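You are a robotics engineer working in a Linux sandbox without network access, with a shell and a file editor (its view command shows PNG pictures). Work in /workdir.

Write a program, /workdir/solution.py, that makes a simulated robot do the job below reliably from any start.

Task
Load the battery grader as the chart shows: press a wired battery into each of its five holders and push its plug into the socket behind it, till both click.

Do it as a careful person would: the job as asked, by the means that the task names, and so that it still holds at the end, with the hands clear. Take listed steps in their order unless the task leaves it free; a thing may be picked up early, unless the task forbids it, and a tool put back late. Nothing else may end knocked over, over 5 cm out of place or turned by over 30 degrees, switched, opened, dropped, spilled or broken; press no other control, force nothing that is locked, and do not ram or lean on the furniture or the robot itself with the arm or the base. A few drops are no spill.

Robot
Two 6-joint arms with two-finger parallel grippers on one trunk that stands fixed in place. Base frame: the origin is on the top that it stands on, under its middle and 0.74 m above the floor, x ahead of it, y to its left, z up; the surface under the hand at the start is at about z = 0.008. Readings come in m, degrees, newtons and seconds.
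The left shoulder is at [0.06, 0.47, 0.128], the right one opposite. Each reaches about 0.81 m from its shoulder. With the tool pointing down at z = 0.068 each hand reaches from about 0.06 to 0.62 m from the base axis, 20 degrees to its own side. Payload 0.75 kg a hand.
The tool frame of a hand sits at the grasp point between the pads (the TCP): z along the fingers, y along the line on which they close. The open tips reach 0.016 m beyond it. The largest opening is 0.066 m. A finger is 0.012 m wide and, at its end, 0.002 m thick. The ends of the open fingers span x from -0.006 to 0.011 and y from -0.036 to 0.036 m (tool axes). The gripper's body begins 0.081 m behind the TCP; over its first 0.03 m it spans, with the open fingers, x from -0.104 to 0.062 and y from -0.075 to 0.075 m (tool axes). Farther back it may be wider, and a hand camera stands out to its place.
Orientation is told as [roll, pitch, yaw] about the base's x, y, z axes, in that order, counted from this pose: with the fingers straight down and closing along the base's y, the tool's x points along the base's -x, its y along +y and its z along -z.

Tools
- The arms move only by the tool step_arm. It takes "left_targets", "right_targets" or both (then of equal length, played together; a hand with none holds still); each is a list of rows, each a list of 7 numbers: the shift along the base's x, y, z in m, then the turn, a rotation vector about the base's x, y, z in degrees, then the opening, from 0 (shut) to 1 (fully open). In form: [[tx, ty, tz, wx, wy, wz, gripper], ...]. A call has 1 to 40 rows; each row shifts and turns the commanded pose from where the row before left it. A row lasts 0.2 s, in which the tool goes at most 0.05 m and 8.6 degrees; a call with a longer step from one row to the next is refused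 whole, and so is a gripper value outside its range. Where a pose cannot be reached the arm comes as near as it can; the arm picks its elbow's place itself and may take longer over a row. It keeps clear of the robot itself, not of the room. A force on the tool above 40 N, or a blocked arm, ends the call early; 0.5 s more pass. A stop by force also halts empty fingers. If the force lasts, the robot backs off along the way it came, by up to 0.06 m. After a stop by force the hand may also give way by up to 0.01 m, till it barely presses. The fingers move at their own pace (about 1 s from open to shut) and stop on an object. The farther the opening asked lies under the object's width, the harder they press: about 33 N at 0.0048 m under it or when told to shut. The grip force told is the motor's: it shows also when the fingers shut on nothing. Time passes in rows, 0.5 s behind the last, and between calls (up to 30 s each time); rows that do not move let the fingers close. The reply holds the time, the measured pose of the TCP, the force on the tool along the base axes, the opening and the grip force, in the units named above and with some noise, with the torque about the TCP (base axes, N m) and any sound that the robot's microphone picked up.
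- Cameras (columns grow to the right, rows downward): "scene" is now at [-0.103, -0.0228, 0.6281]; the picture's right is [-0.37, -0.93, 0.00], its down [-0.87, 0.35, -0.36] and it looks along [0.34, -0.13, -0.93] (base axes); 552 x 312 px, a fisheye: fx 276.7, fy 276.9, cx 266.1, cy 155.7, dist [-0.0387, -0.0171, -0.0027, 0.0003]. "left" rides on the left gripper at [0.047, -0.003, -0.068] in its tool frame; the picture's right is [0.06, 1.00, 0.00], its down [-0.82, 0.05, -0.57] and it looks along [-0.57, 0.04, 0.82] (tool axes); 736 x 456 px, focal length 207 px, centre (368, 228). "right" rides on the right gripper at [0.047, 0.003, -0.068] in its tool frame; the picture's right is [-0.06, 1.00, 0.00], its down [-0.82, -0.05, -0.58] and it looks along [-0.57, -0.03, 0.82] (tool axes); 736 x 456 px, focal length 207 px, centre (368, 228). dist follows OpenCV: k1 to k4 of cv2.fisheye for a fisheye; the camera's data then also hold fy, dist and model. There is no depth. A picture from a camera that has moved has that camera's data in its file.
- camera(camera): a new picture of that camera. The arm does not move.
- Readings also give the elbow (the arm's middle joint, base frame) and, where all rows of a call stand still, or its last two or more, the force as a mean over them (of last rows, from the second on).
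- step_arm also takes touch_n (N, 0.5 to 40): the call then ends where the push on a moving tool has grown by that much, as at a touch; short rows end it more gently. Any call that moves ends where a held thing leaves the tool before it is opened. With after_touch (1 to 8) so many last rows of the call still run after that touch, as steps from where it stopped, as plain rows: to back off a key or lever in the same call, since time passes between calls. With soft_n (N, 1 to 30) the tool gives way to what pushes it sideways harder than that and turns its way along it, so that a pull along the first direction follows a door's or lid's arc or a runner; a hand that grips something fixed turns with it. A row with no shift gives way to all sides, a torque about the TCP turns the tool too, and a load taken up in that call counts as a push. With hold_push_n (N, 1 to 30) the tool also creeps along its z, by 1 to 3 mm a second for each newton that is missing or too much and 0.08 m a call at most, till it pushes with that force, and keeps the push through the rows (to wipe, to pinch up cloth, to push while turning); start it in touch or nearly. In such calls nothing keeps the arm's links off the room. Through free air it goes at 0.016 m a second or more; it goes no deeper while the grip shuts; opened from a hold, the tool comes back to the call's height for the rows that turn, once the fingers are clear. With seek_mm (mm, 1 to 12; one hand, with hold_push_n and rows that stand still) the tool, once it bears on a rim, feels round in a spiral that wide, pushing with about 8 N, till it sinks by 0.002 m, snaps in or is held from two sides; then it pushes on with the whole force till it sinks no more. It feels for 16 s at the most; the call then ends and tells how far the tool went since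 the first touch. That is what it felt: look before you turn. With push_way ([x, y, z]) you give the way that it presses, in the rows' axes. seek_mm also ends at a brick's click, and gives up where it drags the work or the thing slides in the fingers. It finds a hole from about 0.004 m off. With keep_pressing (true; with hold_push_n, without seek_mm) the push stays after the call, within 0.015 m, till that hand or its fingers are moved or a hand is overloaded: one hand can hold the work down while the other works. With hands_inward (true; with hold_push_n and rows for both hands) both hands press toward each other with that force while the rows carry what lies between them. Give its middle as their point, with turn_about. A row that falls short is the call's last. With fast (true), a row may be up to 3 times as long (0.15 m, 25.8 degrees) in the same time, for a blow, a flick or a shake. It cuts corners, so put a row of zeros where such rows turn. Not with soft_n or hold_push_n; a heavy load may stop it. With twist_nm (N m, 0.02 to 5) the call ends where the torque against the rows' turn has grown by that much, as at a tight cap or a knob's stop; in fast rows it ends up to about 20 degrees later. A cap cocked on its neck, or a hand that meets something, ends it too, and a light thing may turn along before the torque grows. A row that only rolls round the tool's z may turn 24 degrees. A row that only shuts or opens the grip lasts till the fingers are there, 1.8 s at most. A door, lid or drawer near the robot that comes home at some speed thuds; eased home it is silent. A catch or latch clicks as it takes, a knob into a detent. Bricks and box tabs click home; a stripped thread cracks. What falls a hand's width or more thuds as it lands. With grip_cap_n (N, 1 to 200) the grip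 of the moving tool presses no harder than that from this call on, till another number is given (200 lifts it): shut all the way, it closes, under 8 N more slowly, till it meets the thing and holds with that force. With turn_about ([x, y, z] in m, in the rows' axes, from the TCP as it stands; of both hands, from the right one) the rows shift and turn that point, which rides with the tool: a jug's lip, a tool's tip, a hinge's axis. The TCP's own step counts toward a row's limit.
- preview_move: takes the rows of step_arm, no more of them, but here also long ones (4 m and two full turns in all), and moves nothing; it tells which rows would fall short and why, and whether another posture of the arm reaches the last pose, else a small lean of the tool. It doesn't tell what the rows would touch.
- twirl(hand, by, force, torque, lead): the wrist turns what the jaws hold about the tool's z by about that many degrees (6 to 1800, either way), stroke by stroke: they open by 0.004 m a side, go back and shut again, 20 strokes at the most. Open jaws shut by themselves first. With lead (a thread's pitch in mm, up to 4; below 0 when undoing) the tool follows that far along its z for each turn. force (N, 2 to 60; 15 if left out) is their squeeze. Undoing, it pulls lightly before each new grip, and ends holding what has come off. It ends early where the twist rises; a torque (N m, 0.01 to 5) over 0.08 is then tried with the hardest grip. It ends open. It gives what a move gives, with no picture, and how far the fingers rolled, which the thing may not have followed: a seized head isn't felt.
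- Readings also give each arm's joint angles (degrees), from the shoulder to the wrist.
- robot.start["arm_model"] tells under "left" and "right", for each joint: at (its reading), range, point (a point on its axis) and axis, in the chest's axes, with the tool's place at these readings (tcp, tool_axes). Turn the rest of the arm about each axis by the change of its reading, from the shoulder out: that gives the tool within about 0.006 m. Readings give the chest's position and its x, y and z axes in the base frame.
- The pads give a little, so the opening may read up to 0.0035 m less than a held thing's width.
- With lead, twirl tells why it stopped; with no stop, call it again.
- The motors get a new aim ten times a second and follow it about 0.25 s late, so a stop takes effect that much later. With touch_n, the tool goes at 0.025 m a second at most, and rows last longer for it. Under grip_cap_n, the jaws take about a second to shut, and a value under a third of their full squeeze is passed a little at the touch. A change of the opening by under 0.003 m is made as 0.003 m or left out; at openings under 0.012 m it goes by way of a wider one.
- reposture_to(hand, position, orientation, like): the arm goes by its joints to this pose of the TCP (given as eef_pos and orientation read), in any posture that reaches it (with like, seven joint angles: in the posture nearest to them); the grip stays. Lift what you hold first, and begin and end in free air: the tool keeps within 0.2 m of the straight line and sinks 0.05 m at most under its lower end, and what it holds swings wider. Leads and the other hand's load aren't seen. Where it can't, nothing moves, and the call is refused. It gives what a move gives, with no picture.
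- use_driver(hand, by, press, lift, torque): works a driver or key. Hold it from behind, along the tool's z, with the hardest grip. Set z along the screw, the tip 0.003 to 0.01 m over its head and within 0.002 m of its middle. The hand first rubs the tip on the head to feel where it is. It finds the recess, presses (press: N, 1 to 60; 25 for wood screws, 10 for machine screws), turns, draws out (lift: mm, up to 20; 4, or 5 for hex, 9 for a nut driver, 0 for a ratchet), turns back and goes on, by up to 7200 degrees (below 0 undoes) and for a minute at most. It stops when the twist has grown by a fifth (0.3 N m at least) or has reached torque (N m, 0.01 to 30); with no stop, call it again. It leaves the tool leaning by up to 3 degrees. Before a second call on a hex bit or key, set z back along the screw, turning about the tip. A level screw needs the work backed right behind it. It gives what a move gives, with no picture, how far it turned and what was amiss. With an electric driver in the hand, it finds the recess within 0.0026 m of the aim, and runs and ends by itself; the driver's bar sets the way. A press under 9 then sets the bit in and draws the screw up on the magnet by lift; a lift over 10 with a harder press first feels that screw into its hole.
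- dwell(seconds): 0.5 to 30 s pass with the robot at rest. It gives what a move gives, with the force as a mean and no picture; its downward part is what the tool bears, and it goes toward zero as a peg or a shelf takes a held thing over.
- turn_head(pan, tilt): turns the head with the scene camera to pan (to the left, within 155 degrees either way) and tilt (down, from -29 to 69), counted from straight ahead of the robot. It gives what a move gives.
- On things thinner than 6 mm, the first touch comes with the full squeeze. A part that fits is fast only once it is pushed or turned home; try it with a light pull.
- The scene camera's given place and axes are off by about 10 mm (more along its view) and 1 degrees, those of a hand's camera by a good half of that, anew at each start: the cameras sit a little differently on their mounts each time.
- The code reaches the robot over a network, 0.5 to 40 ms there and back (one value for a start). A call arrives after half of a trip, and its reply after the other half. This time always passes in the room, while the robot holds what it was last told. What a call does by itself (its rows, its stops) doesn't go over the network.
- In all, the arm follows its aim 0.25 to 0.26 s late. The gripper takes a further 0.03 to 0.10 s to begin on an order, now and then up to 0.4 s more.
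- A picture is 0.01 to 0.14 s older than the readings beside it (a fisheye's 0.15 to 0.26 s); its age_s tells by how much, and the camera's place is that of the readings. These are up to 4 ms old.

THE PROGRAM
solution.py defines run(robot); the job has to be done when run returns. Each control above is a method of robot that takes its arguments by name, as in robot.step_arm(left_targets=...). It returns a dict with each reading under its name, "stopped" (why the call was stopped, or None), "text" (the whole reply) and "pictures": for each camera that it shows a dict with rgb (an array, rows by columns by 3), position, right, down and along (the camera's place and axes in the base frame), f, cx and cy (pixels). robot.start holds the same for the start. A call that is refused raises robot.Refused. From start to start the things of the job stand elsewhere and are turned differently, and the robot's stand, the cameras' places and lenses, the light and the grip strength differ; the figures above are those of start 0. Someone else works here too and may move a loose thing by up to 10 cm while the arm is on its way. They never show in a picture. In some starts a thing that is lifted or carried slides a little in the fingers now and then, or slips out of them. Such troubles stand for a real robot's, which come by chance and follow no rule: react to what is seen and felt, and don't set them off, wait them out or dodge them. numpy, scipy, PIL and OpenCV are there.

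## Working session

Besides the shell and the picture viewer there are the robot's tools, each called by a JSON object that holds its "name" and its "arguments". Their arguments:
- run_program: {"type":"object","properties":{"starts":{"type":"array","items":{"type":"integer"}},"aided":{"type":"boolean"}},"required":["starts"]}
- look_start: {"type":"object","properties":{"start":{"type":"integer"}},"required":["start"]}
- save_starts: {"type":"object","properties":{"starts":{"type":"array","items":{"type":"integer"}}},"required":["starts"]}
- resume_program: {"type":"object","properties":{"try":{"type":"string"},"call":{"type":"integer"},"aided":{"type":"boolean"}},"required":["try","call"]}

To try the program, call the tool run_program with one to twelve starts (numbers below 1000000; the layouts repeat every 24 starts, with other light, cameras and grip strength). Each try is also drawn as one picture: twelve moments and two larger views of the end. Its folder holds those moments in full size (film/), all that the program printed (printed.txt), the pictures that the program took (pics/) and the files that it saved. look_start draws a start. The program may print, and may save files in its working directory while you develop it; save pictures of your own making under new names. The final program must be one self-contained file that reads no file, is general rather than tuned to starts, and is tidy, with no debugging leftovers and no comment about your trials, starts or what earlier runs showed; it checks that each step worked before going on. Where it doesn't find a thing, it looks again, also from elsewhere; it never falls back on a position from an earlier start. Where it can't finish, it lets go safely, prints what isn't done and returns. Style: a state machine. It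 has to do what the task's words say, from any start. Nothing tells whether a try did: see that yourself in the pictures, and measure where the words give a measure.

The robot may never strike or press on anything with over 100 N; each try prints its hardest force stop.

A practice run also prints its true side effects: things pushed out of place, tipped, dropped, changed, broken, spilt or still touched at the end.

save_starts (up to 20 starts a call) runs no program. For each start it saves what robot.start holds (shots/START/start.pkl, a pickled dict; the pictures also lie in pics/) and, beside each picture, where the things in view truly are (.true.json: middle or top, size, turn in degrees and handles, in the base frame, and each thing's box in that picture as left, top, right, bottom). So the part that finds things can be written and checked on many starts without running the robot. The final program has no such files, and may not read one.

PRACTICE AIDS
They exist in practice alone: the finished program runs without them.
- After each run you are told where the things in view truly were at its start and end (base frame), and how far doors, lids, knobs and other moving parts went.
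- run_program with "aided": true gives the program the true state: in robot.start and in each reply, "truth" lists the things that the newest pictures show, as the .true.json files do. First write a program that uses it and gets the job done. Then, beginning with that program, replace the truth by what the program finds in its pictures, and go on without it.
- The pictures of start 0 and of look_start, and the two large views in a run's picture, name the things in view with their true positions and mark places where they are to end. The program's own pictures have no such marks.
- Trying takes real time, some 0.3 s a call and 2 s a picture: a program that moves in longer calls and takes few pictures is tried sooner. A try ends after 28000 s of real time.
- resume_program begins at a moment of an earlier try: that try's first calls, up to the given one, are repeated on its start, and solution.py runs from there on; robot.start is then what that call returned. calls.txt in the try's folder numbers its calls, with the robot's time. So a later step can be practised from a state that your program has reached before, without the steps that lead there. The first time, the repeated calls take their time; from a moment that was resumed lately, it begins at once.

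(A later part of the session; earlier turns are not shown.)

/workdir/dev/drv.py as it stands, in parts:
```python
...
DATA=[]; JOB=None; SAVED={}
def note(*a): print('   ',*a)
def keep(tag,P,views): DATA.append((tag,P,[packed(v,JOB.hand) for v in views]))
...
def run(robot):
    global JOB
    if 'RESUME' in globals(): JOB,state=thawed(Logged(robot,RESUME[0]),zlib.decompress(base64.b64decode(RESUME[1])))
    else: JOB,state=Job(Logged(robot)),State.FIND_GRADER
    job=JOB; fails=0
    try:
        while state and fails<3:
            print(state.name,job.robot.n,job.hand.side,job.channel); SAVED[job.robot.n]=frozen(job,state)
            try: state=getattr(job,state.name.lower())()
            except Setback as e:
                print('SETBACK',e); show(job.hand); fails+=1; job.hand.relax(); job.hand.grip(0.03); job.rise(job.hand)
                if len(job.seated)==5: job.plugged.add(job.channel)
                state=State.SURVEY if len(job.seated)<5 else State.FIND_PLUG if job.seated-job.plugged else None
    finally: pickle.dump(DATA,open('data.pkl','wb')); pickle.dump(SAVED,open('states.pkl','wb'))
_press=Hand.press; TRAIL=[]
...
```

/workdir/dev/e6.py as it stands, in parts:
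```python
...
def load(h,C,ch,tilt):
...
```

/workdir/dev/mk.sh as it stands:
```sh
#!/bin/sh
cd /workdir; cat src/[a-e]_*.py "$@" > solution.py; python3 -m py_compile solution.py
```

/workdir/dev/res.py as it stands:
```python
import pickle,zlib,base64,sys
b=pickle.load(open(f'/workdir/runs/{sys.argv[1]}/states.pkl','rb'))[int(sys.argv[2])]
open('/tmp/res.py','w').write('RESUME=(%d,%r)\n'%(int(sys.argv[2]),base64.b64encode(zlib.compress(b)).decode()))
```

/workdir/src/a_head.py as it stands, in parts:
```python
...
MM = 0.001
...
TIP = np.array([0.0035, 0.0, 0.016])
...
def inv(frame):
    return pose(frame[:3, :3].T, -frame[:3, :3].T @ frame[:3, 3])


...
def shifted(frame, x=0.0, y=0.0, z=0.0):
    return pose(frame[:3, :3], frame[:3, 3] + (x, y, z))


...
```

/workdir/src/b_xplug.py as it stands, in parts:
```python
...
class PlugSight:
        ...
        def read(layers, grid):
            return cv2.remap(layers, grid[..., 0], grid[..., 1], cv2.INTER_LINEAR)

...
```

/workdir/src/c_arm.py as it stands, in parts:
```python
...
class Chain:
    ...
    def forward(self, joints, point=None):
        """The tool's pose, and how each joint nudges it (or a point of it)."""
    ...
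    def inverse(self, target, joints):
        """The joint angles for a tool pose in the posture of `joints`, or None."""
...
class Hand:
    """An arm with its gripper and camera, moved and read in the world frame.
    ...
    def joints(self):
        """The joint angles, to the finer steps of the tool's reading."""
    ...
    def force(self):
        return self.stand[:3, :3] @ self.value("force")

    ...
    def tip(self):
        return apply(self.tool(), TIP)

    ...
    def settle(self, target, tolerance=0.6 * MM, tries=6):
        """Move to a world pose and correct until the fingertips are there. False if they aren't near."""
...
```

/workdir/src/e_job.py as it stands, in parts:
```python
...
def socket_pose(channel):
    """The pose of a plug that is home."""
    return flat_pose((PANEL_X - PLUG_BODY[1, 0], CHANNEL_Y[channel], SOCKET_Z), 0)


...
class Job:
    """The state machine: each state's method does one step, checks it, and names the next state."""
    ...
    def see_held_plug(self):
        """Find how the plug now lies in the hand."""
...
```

View /tmp/m.png

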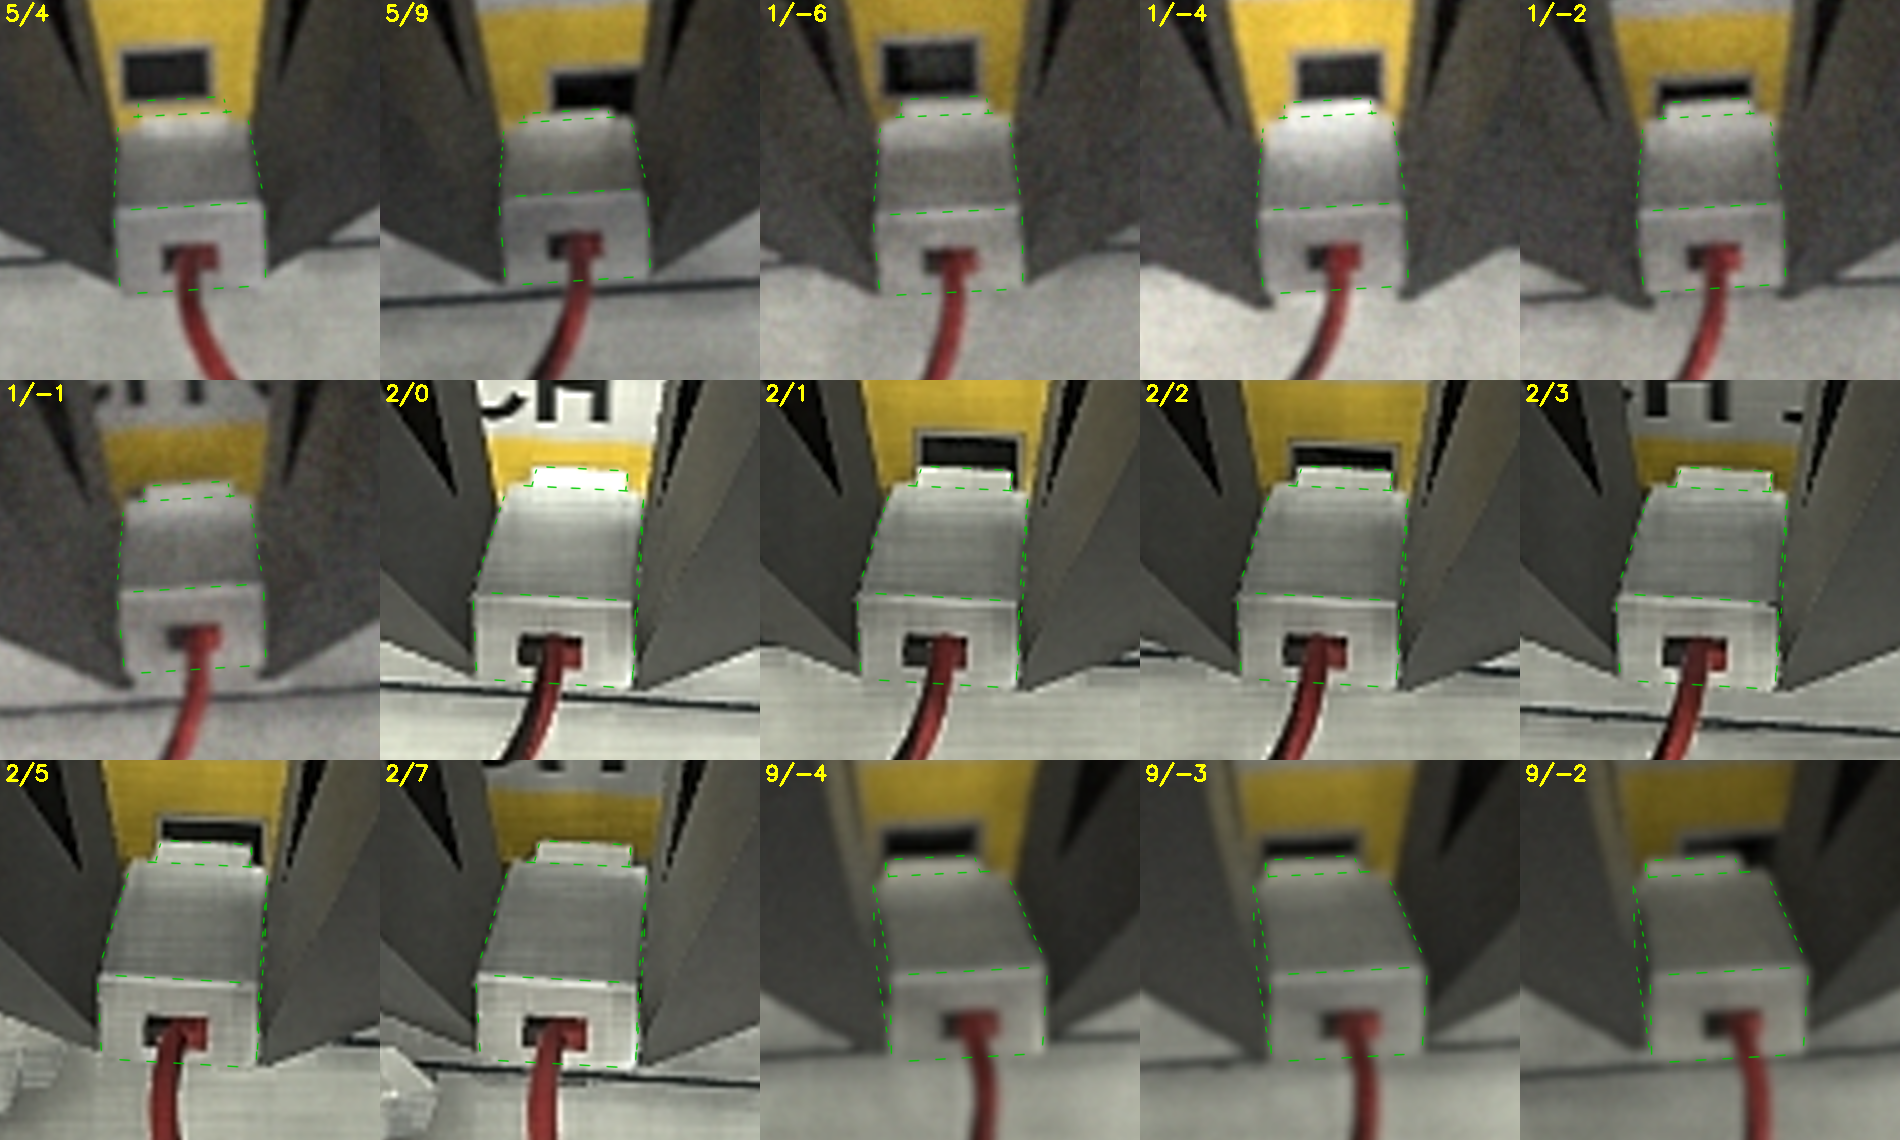

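```bash
cd /workdir && sed -n 57,70p runs/030_start5/printed.txt | cut -c1-200; python3 - <<'E'
s=open('dev/drv.py').read()
s=s.replace('''def note(*a): print('   ',*a)''','''LOG=open('log.txt','w'); _print=print
def print(*a): _print(*a,file=LOG); LOG.flush()
def note(*a): print('   ',*a)
MOVES=[]
_send=Hand.send
def send(s,frames,pace=0.048,**o):
    j0=s.joints(); r=_send(s,frames,pace,**o); j=s.joints()
    MOVES.append(dict(n=s.robot.n,side=s.side,before=j0,after=j,aim=s.chain.inverse(s.command,j),slack=s.slack.state.copy(),frames=len(frames),by=traceback.extract_stack()[-2].name,F=s.force(),tip=s.tip(),t=s.reply['time_s'],J=s.stand[:3,:3]@s.chain.forward(j,TIP)[1][3:]))
    return r
Hand.send=send''')
s=s.replace("print('SETBACK',e);","print('SETBACK',e); _print('SETBACK',job.robot.n,state.name,job.channel,e);")
s=s.replace("pickle.dump(SAVED,open('states.pkl','wb'))","pickle.dump(SAVED,open('states.pkl','wb')); pickle.dump(MOVES,open('moves.pkl','wb')); _print('seated',job.seated,'plugged',job.plugged)")
open('dev/drv.py','w').write(s)
E
cat > /tmp/e.py <<'E'
def push_plug(self):
    hand, socket = self.hand, socket_pose(self.channel)
    self.see_held_plug()
    rnd=np.random.default_rng(1)
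    for i in range(10):
        hand.misses=[]
        hand.settle(shifted(socket, *(np.r_[-0.016,0,0]+rnd.normal(size=3)*2*MM)) @ inv(self.held), 0.3 * MM, 6)
        note(np.round(np.array(hand.misses)/MM,1))
    raise SystemExit
Job.push_plug=push_plug
E
grep PUSH_PLUG runs/030_start5/printed.txt
```

```text
    held plug True 51 [ 0.849   0.0211 -1.4007] [ 2.5  0.2 -2.1] [-0.3  3.6  0.1] 24 at [ 3.2 -0.7 -1.2] [ 0.1  6.9 -0.3]
FIND_PLUG 254 left 0
    plug 3 0.53 [156.2  58.8  74.2] [ -3.7 -27.   -4.2] 110
PICK_PLUG 265 right 1
    pregrasp [154.   58.2  77. ] [ -1.3 -31.9  -4.1] 119
    pregrasp [153.   58.3  77.4] [ -7.  -27.4  -1.9] 110
CARRY_PLUG 277 right 1
    held plug True 94 [-0.0663 -0.0261 -0.4544] [-0.5 -0.  -1. ] [-0.  -1.5 -0. ] 23 at [-19.8  -1.1  -0.2] [-0.5 -1.  -0.7]
PUSH_PLUG 279 right 1
    held plug True 89 [-0.2893  0.0985 -0.5853] [-0.7 -0.  -1. ] [-0.1 -5.5  0.1] 24 at [-12.8  -1.   -4.2] [-0.1 -3.8 -0.3]
    held plug True 93 [-0.2878  0.0088 -0.4325] [-0.8 -0.  -0.8] [-0.   2.1  0. ] 24 at [-10.3   0.5   0.7] [ 0.1  7.7 -0.2]
   [304] ['stopped in row 2 (right hand): the arm was blocked; the commanded pose is now the measured one']
    0:(-8.3 0.4 5.0|3) 0:(-7.3 -0.0 5.1|4) 1:(-6.6 0.2 5.0|4) 3:(-6.6 0.4 5.1|7) 6:(-6.6 0.4 5.1|10) 10:(-6.6 0.3 5.1|13) 13:(-6.5 0.2 5.1|18) 16:(-6.6 0.0 5.0|21) 19:(-6.6 -0.1 5.0|26) 22:(-6.6 -0.1 
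    held plug True 88 [-0.5377  0.2514 -0.6399] [-0.7 -0.1 -1. ] [ 0.   2.6 -0.2] 24 at [-6.4  1.1  7.4] [-0.5  0.8 -0. ]
PUSH_PLUG 230 left 0
PUSH_PLUG 279 right 1
PUSH_PLUG 331 right 4
PUSH_PLUG 407 right 2
```

```bash
cd /workdir && python3 dev/res.py 030_start5 279; dev/mk.sh dev/x_dev.py dev/drv.py /tmp/res.py /tmp/e.py; sed -i 's/raise SystemExit/return None/' solution.py
```

```text
(no output)
```

{"name": "resume_program", "arguments": {"try": "030_start5", "call": 279}}

```text
start 5: the program ran to its end; ended at 376 s after 59 calls; force stops 0; side effects: bg plug2 is still touched; picture: runs/031_start5/film.png
truly, at the start (base frame, m): red battery lead middle [0.345, 0.331, 0.003]; wired battery middle [0.245, 0.332, 0.009], turned -94.0 degrees; white lead plug middle [0.424, 0.318, 0.004], turned -94.0 degrees; red battery lead middle [0.39, 0.27, 0.003]; wired battery middle [0.29, 0.267, 0.009], turned -83.0 degrees; white lead plug middle [0.468, 0.288, 0.004], turned -83.0 degrees; red battery lead middle [0.307, 0.158, 0.003]; wired battery middle [0.232, 0.091, 0.009], turned -53.0 degrees; white lead plug middle [0.376, 0.199, 0.004], turned -53.0 degrees; red battery lead middle [0.279, -0.335, 0.003]; wired battery middle [0.192, -0.285, 0.009], turned -114.0 degrees; white lead plug middle [0.355, -0.36, 0.004], turned -114.0 degrees; red battery lead middle [0.318, -0.431, 0.003]; wired battery middle [0.219, -0.449, 0.009], turned -85.0 degrees; white lead plug middle [0.398, -0.433, 0.004], turned -85.0 degrees; loading chart middle [0.669, -0.08, 0.133], turned -90.0 degrees
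truly, at the end (base frame, m): red battery lead middle [0.402, 0.069, 0.021]; wired battery middle [0.331, 0.052, 0.021], turned -90.0 degrees; white lead plug middle [0.45, 0.052, 0.034], turned -89.0 degrees; red battery lead middle [0.397, -0.031, 0.022]; wired battery middle [0.331, -0.014, 0.021], turned -90.0 degrees; white lead plug middle [0.432, -0.013, 0.035], turned -90.0 degrees; red battery lead middle [0.424, -0.07, 0.041]; wired battery middle [0.331, -0.08, 0.021], turned -90.0 degrees; white lead plug middle [0.49, -0.073, 0.085], turned -91.0 degrees; red battery lead middle [0.423, -0.159, 0.041]; wired battery middle [0.33, -0.146, 0.021], turned -90.0 degrees; red battery lead middle [0.424, -0.201, 0.042]; wired battery middle [0.331, -0.212, 0.021], turned -90.0 degrees; white lead plug middle [0.492, -0.207, 0.083], turned -87.0 degrees; loading chart middle [0.669, -0.08, 0.133], turned -90.0 degrees
seated {0, 1, 2, 3, 4} plugged {0}
```

```bash
cd /workdir && cat runs/031_start5/log.txt | cut -c1-150; cat > /tmp/a.py <<'E'
import pickle,numpy as np
np.set_printoptions(suppress=True,precision=2,linewidth=220,floatmode='fixed',sign=' ')
M=pickle.load(open('/workdir/runs/031_start5/moves.pkl','rb')); D=np.pi/180
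print('mm per deg\n',M[0]['J']*D*1e3); print(M[0]['slack'].T/D, M[-1]['slack'].T/D,sep='\n')
last=None
for m in M[:44]:
    da=(m['aim']-last)/D if last is not None else np.zeros(6); last=m['aim']
    print(m['by'][:3],'daim',da,'moved',(m['after']-m['before'])/D,'lag',(m['aim']-m['after'])/D)
E
python3 /tmp/a.py
```

```text
PUSH_PLUG 279 right 1
    held plug True 93 [-0.0512 -0.0158 -0.4217] [-0.6 -0.  -1. ] [ 0.  -1.5 -0.2] 23 at [-19.9  -1.2  -0.2] [-0.4 -1.  -0.9]
    [4.7 2.  2.  2.5 0.6 0.6]
    [3.7 0.8 5.9 0.9 3.8 2.4]
    [2.3 2.7 0.8 0.8 0.8 3.1]
    [3.6 1.8 2.5 2.4 1.8 0.7]
    [4.5 4.3 1.8 1.2 1.2 1.3]
    [1.2 2.7 0.9 1.4 0.5 0.3]
    [3.7 2.2 1.4 0.3]
    [4.9 5.6 2.8 1.9 2.4 2.9]
    [4.2 2.  0.9 0.9 0.9 1. ]
    [6.1 1.6 0.8 1.3 1.4 1. ]
mm per deg
 [[ -8.08  -0.81  -2.46  -2.69  -1.01   0.00]
 [  6.49  -1.38  -4.18   1.07  -3.56   0.06]
 [  0.00 -10.26  -6.02  -1.43  -0.68   0.00]]
[[-0.08 -0.68 -1.25  0.32  0.55 -0.49]
 [ 0.28  0.53  0.55  0.10  0.10  0.34]]
[[-0.15 -0.19 -1.44  0.32  0.73 -0.21]
 [ 0.31  0.65  0.48  0.10  0.09  0.28]]
fol daim [ 0.00  0.00  0.00  0.00  0.00  0.00] moved [-0.79 -0.00 -1.24  1.63 -0.55 -2.20] lag [-0.34  0.39 -2.07  0.61  0.87 -0.56]
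fol daim [ 0.57  0.52 -0.21  0.13  0.49  0.85] moved [ 0.02  0.33 -0.19  0.11  0.40  0.30] lag [ 0.21  0.59 -2.09  0.63  0.97 -0.01]
cre daim [-0.08  0.10 -0.03 -0.00 -0.10 -0.04] moved [ 0.00  0.00  0.00  0.00  0.00  0.00] lag [ 0.13  0.70 -2.12  0.63  0.87 -0.05]
cre daim [ 0.05 -1.00  1.68 -0.20 -0.57  0.42] moved [-0.03  0.02  0.70 -0.01 -0.52  0.38] lag [ 0.22 -0.32 -1.15  0.44  0.81 -0.01]
cre daim [-0.22  0.95 -1.49  0.20  0.38 -0.51] moved [ 0.02 -0.05 -0.35  0.01  0.23 -0.03] lag [-0.03  0.68 -2.30  0.62  0.97 -0.49]
cre daim [ 0.14 -0.32  0.73 -0.14 -0.30  0.36] moved [ 0.00  0.00  0.00  0.00  0.00  0.00] lag [ 0.11  0.36 -1.56  0.48  0.67 -0.13]
fol daim [ 0.61 -0.36  0.67 -0.15  0.51  0.22] moved [ 0.31  0.05  0.51  0.08 -0.04  0.02] lag [ 0.41 -0.06 -1.40  0.25  1.22  0.07]
fol daim [-0.24 -0.18 -1.19 -0.08  0.09  0.05] moved [-0.02 -0.01 -0.74  0.00  0.60  0.01] lag [ 0.18 -0.23 -1.85  0.17  0.70  0.12]
cre daim [ 0.00 -0.60  2.13 -0.43 -1.34  0.85] moved [-0.00  0.03  1.23 -0.21 -1.32  0.71] lag [ 0.19 -0.86 -0.95 -0.06  0.68  0.26]
fol daim [ 0.25  0.07 -1.91  0.53  1.21 -1.41] moved [ 0.03 -0.06 -1.16  0.32  1.21 -0.90] lag [ 0.41 -0.73 -1.69  0.15  0.68 -0.25]
cre daim [-0.65 -0.77  2.41 -0.32 -1.74  0.27] moved [-0.01 -0.36  1.42 -0.01 -1.78 -0.01] lag [-0.23 -1.14 -0.70 -0.16  0.71  0.03]
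fol daim [ 0.27  0.92 -2.15 -0.25  1.69  0.48] moved [-0.01 -0.03 -0.76 -0.74  1.45  0.49] lag [ 0.05 -0.19 -2.09  0.33  0.95  0.01]
fol daim [-0.45  0.41 -0.26  0.59 -0.00 -0.93] moved [-0.01 -0.00 -0.10  0.33 -0.03 -0.07] lag [-0.39  0.22 -2.25  0.59  0.98 -0.85]
cre daim [-0.12  0.16  0.06 -0.03 -0.24 -0.00] moved [-0.06 -0.01 -0.08  0.10 -0.09 -0.21] lag [-0.45  0.39 -2.12  0.46  0.82 -0.64]
cre daim [-0.11 -0.80  1.72 -0.23 -0.86  0.39] moved [-0.08  0.04  0.55 -0.02 -0.64  0.00] lag [-0.49 -0.44 -0.95  0.24  0.60 -0.24]
cre daim [ 0.03  0.19 -0.23  0.01  0.06  0.00] moved [-0.00 -0.01  0.01  0.00  0.01 -0.00] lag [-0.45 -0.25 -1.19  0.25  0.65 -0.24]
cre daim [-0.04  0.13 -0.07 -0.01 -0.07  0.00] moved [ 0.00  0.01 -0.01 -0.00 -0.01  0.00] lag [-0.49 -0.12 -1.25  0.24  0.58 -0.24]
cre daim [ 0.06  0.45 -1.54  0.30  0.99 -0.55] moved [-0.03 -0.02 -0.70  0.11  0.79 -0.11] lag [-0.40  0.34 -2.09  0.42  0.78 -0.68]
fol daim [-0.25  0.11 -0.00  0.10 -0.22 -0.26] moved [-0.17 -0.01 -0.10 -0.01 -0.08 -0.10] lag [-0.49  0.47 -1.99  0.53  0.64 -0.84]
fol daim [ 0.29  0.13  1.05  0.06  0.10 -0.06] moved [-0.00 -0.00  0.31  0.19 -0.29 -0.31] lag [-0.20  0.60 -1.24  0.40  1.03 -0.59]
cre daim [-0.30  0.58 -2.11  0.47  1.22 -1.12] moved [-0.08  0.49 -1.20  0.43  1.22 -1.00] lag [-0.42  0.69 -2.15  0.44  1.04 -0.70]
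cre daim [ 0.33  0.09  0.01 -0.09  0.06  0.37] moved [ 0.00  0.03 -0.07 -0.01  0.15  0.04] lag [-0.09  0.74 -2.07  0.35  0.95 -0.37]
cre daim [ 0.11 -0.61  1.48 -0.25 -0.72  0.57] moved [ 0.00 -0.02  0.25 -0.09 -0.48  0.17] lag [ 0.02  0.15 -0.85  0.19  0.71  0.03]
cre daim [-0.20 -0.17  0.12  0.06 -0.04 -0.22] moved [ 0.01 -0.01  0.20  0.02 -0.09 -0.00] lag [-0.19 -0.02 -0.93  0.23  0.77 -0.19]
fol daim [ 0.54 -0.42  1.22 -0.72 -0.89  1.48] moved [ 0.20  0.03  1.41 -0.89 -0.99  1.30] lag [ 0.16 -0.47 -1.12  0.40  0.86 -0.01]
fol daim [ 0.02 -0.40 -1.09  0.43  0.23  0.05] moved [ 0.01 -0.02 -0.03  0.20 -0.02  0.03] lag [ 0.16 -0.85 -2.17  0.63  1.11  0.01]
fol daim [-0.26 -0.22 -0.05  0.02  0.10  0.02] moved [ 0.00 -0.02 -0.48  0.26  0.41  0.06] lag [-0.10 -1.06 -1.74  0.39  0.80 -0.03]
cre daim [ 0.15  0.01 -0.18  0.01  0.22  0.06] moved [ 0.03  0.00 -0.16  0.03  0.28  0.02] lag [ 0.03 -1.05 -1.76  0.38  0.74  0.01]
cre daim [-0.01 -0.02 -0.08  0.03  0.09 -0.06] moved [ 0.00  0.00  0.00  0.00  0.00  0.00] lag [ 0.02 -1.07 -1.84  0.41  0.82 -0.05]
cre daim [ 0.03 -0.05  0.00  0.01  0.05 -0.00] moved [-0.01 -0.22 -0.02  0.00  0.03  0.03] lag [ 0.06 -0.90 -1.82  0.41  0.85 -0.08]
fol daim [-0.74  0.87 -0.25 -0.29 -0.50 -1.01] moved [-0.28  0.00 -0.01 -0.00 -0.46 -0.50] lag [-0.41 -0.03 -2.06  0.12  0.81 -0.59]
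cre daim [ 0.12  0.09 -0.00 -0.05 -0.02  0.16] moved [ 0.02 -0.01 -0.21 -0.11  0.14 -0.01] lag [-0.31  0.07 -1.85  0.18  0.65 -0.42]
cre daim [-0.04 -0.83  1.42 -0.16 -0.53  0.29] moved [-0.01  0.05  0.38 -0.19 -0.30  0.00] lag [-0.34 -0.81 -0.81  0.21  0.41 -0.13]
cre daim [ 0.59  0.29  0.03 -0.22 -0.01  0.76] moved [-0.01 -0.00  0.10 -0.23 -0.12  0.50] lag [ 0.26 -0.52 -0.89  0.22  0.52  0.13]
cre daim [ 0.11  0.02 -0.08 -0.01  0.10  0.08] moved [ 0.15 -0.04  0.07 -0.06  0.04  0.09] lag [ 0.21 -0.45 -1.03  0.26  0.58  0.12]
cre daim [-0.27 -0.02  0.11  0.03 -0.20 -0.22] moved [-0.00  0.01 -0.00 -0.00 -0.07  0.00] lag [-0.06 -0.47 -0.92  0.30  0.44 -0.10]
fol daim [ 0.40 -0.57  0.24  0.58  0.51 -0.63] moved [ 0.32  0.01  0.47  0.10 -0.03  0.00] lag [ 0.03 -1.05 -1.15  0.78  0.98 -0.74]
fol daim [-0.66 -0.13 -1.06  0.11  0.10 -0.13] moved [-0.14 -0.15 -0.15  0.47  0.28 -0.49] lag [-0.50 -1.03 -2.06  0.42  0.80 -0.37]
cre daim [-0.09 -0.13  0.43 -0.06 -0.31  0.07] moved [-0.10 -0.05  0.00  0.01 -0.10 -0.01] lag [-0.49 -1.12 -1.63  0.35  0.59 -0.28]
cre daim [ 0.49  0.37 -0.64 -0.04  0.46  0.34] moved [ 0.02 -0.00 -0.25 -0.01  0.31  0.01] lag [-0.02 -0.74 -2.02  0.31  0.74  0.05]
fol daim [ 0.26  0.99 -1.26  0.26  0.63 -0.68] moved [ 0.08 -0.02 -1.20 -0.01  0.62 -0.00] lag [ 0.16  0.26 -2.09  0.58  0.75 -0.63]
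fol daim [-0.30  0.33 -0.03  0.07 -0.17 -0.08] moved [-0.02  0.16 -0.37  0.11 -0.06 -0.18] lag [-0.13  0.43 -1.75  0.54  0.63 -0.53]
fol daim [ 0.31  0.14  1.10 -0.37  0.17  0.72] moved [ 0.01  0.03  0.39  0.01 -0.09  0.19] lag [ 0.18  0.54 -1.04  0.16  0.90 -0.00]
cre daim [-0.53  0.51 -1.82  0.46  0.92 -1.22] moved [ 0.00  0.26 -0.36  0.07  0.49 -0.32] lag [-0.35  0.79 -2.50  0.55  1.33 -0.91]
```

```bash
cd /workdir && cat dev/odd.py | head -20; cat > /tmp/a.py <<'E'
import json,glob,numpy as np
for s in range(24):
    seen={}
    T=None
    for f in sorted(glob.glob(f'/workdir/shots/{s}/pics/*.true.json')):
        d=json.load(open(f)); d=d if isinstance(d,list) else d.get('things',d)
        for t in d: seen[(t['name'],tuple(t['centre']))]=t
    B=[t for t in seen.values() if 'wired' in t['name']]; P=[t for t in seen.values() if 'plug' in t['name']]
    if s==0: print(B[0],P[0])
    out=[]
    from scipy.optimize import linear_sum_assignment as lsa
    if not P: print(s,'no plugs'); continue
    def rel(b,p):
        a=np.radians(b['yaw']+90); d=np.array(p['centre'][:2])-b['centre'][:2]
        return np.array([d[0]*np.cos(a)+d[1]*np.sin(a),-d[0]*np.sin(a)+d[1]*np.cos(a)]),(p['yaw']-b['yaw']+180)%360-180
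    cost=np.array([[min(np.linalg.norm(rel(b,p)[0]-(0.179,0))+abs(rel(b,p)[1])*0.002,0.15+abs(np.linalg.norm(rel(b,p)[0])-0.13)) for p in P] for b in B])
    for i,j in zip(*lsa(cost)):
        r,a=rel(B[i],P[j])
        if abs(a)>3: out.append('at(%.2f,%.2f) yaw %d plug(%d,%d) turn %d'%(*B[i]['centre'][:2],(B[i]['yaw']+90+180)%360-180,*(r*1e3),a))
    print(s,len(B),len(P),' | '.join(out))
E
python3 /tmp/a.py
```

```text
exec(open('/workdir/dev/lib.py').read())
import json
for s in range(24):
    th={}
    for c in ('scene',):
        T=json.load(open(f'shots/{s}/pics/000_{c}.true.json'))['things']
    st=pickle.load(open(f'shots/{s}/start.pkl','rb')); v=View(st['pictures']['scene']); v.camera=v.told
    row=find_holder_row(v,(0.28,0),(0.3,0.4))
    out=[]
    for i,t in enumerate(T):
        if t['name']=='wired battery':
            p=T[i+1] if i+1<len(T) and T[i+1]['name']=='white lead plug' else None
            C=flat_pose(t['centre'],(t['yaw']+90)*DEG)
            o='(%.2f,%.2f,%.0f|%4d'%(t['centre'][0],t['centre'][1],t['centre'][2]*1000,wrap((t['yaw']+90)*DEG)/DEG)
            if p:
                r=apply(inv(C),p['centre'])
                if abs(r[0]-0.179)>0.006 or abs(r[1])>0.01: o+=' P%s y%d t%d'%((r*1000).round().astype(int),wrap((p['yaw']-t['yaw'])*DEG)/DEG,p['tilt'])
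            else: o+=' noplug'
            out.append(o+')')
    print(s,'G%s %d'%(row[0].round(2),row[1]/DEG),' '.join(out))
{'name': 'wired battery', 'centre': [0.315, 0.32, 0.009], 'size': [0.018, 0.065, 0.018], 'yaw': -101.0, 'tilt': 0, 'foot_top_z': [0.0, 0.018], 'box': [93, 134, 100, 158]} {'name': 'white lead plug', 'centre': [0.491, 0.286, 0.004], 'size': [0.012, 0.008, 0.024], 'yaw': -101.0, 'tilt': 90, 'foot_top_z': [0.0, 0.008]}
0 5 5 
1 5 5 at(0.27,-0.22) yaw 143 plug(-85,-27) turn -148
2 5 5 at(0.23,-0.25) yaw 82 plug(-33,-124) turn -72
3 5 5 
4 5 4 
5 5 5 
6 5 5 
7 5 4 at(0.12,-0.27) yaw -175 plug(-82,36) turn -174
8 5 4 
9 5 5 at(0.28,0.30) yaw -15 plug(182,-28) turn -8 | at(0.17,0.16) yaw 98 plug(32,-145) turn -93
10 5 4 at(0.31,-0.30) yaw -24 plug(188,13) turn 10
11 5 5 
12 5 5 at(0.27,-0.22) yaw 135 plug(-82,-33) turn -108
13 5 5 at(0.26,0.17) yaw -169 plug(-53,-52) turn 176 | at(0.18,0.21) yaw -58 plug(111,75) turn 35
14 5 5 at(0.23,0.39) yaw 15 plug(127,-31) turn -44 | at(0.23,0.24) yaw -12 plug(128,25) turn 33
15 5 4 
16 5 5 at(0.23,0.21) yaw 100 plug(-67,-104) turn -126
17 5 4 at(0.28,0.29) yaw -12 plug(127,28) turn 4
18 5 5 
19 5 5 
20 5 5 at(0.23,0.24) yaw -30 plug(113,64) turn 34 | at(0.19,-0.39) yaw -32 plug(131,116) turn 33
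21 5 3 
22 5 5 at(0.28,-0.31) yaw 42 plug(94,-89) turn -12
23 5 4 
```

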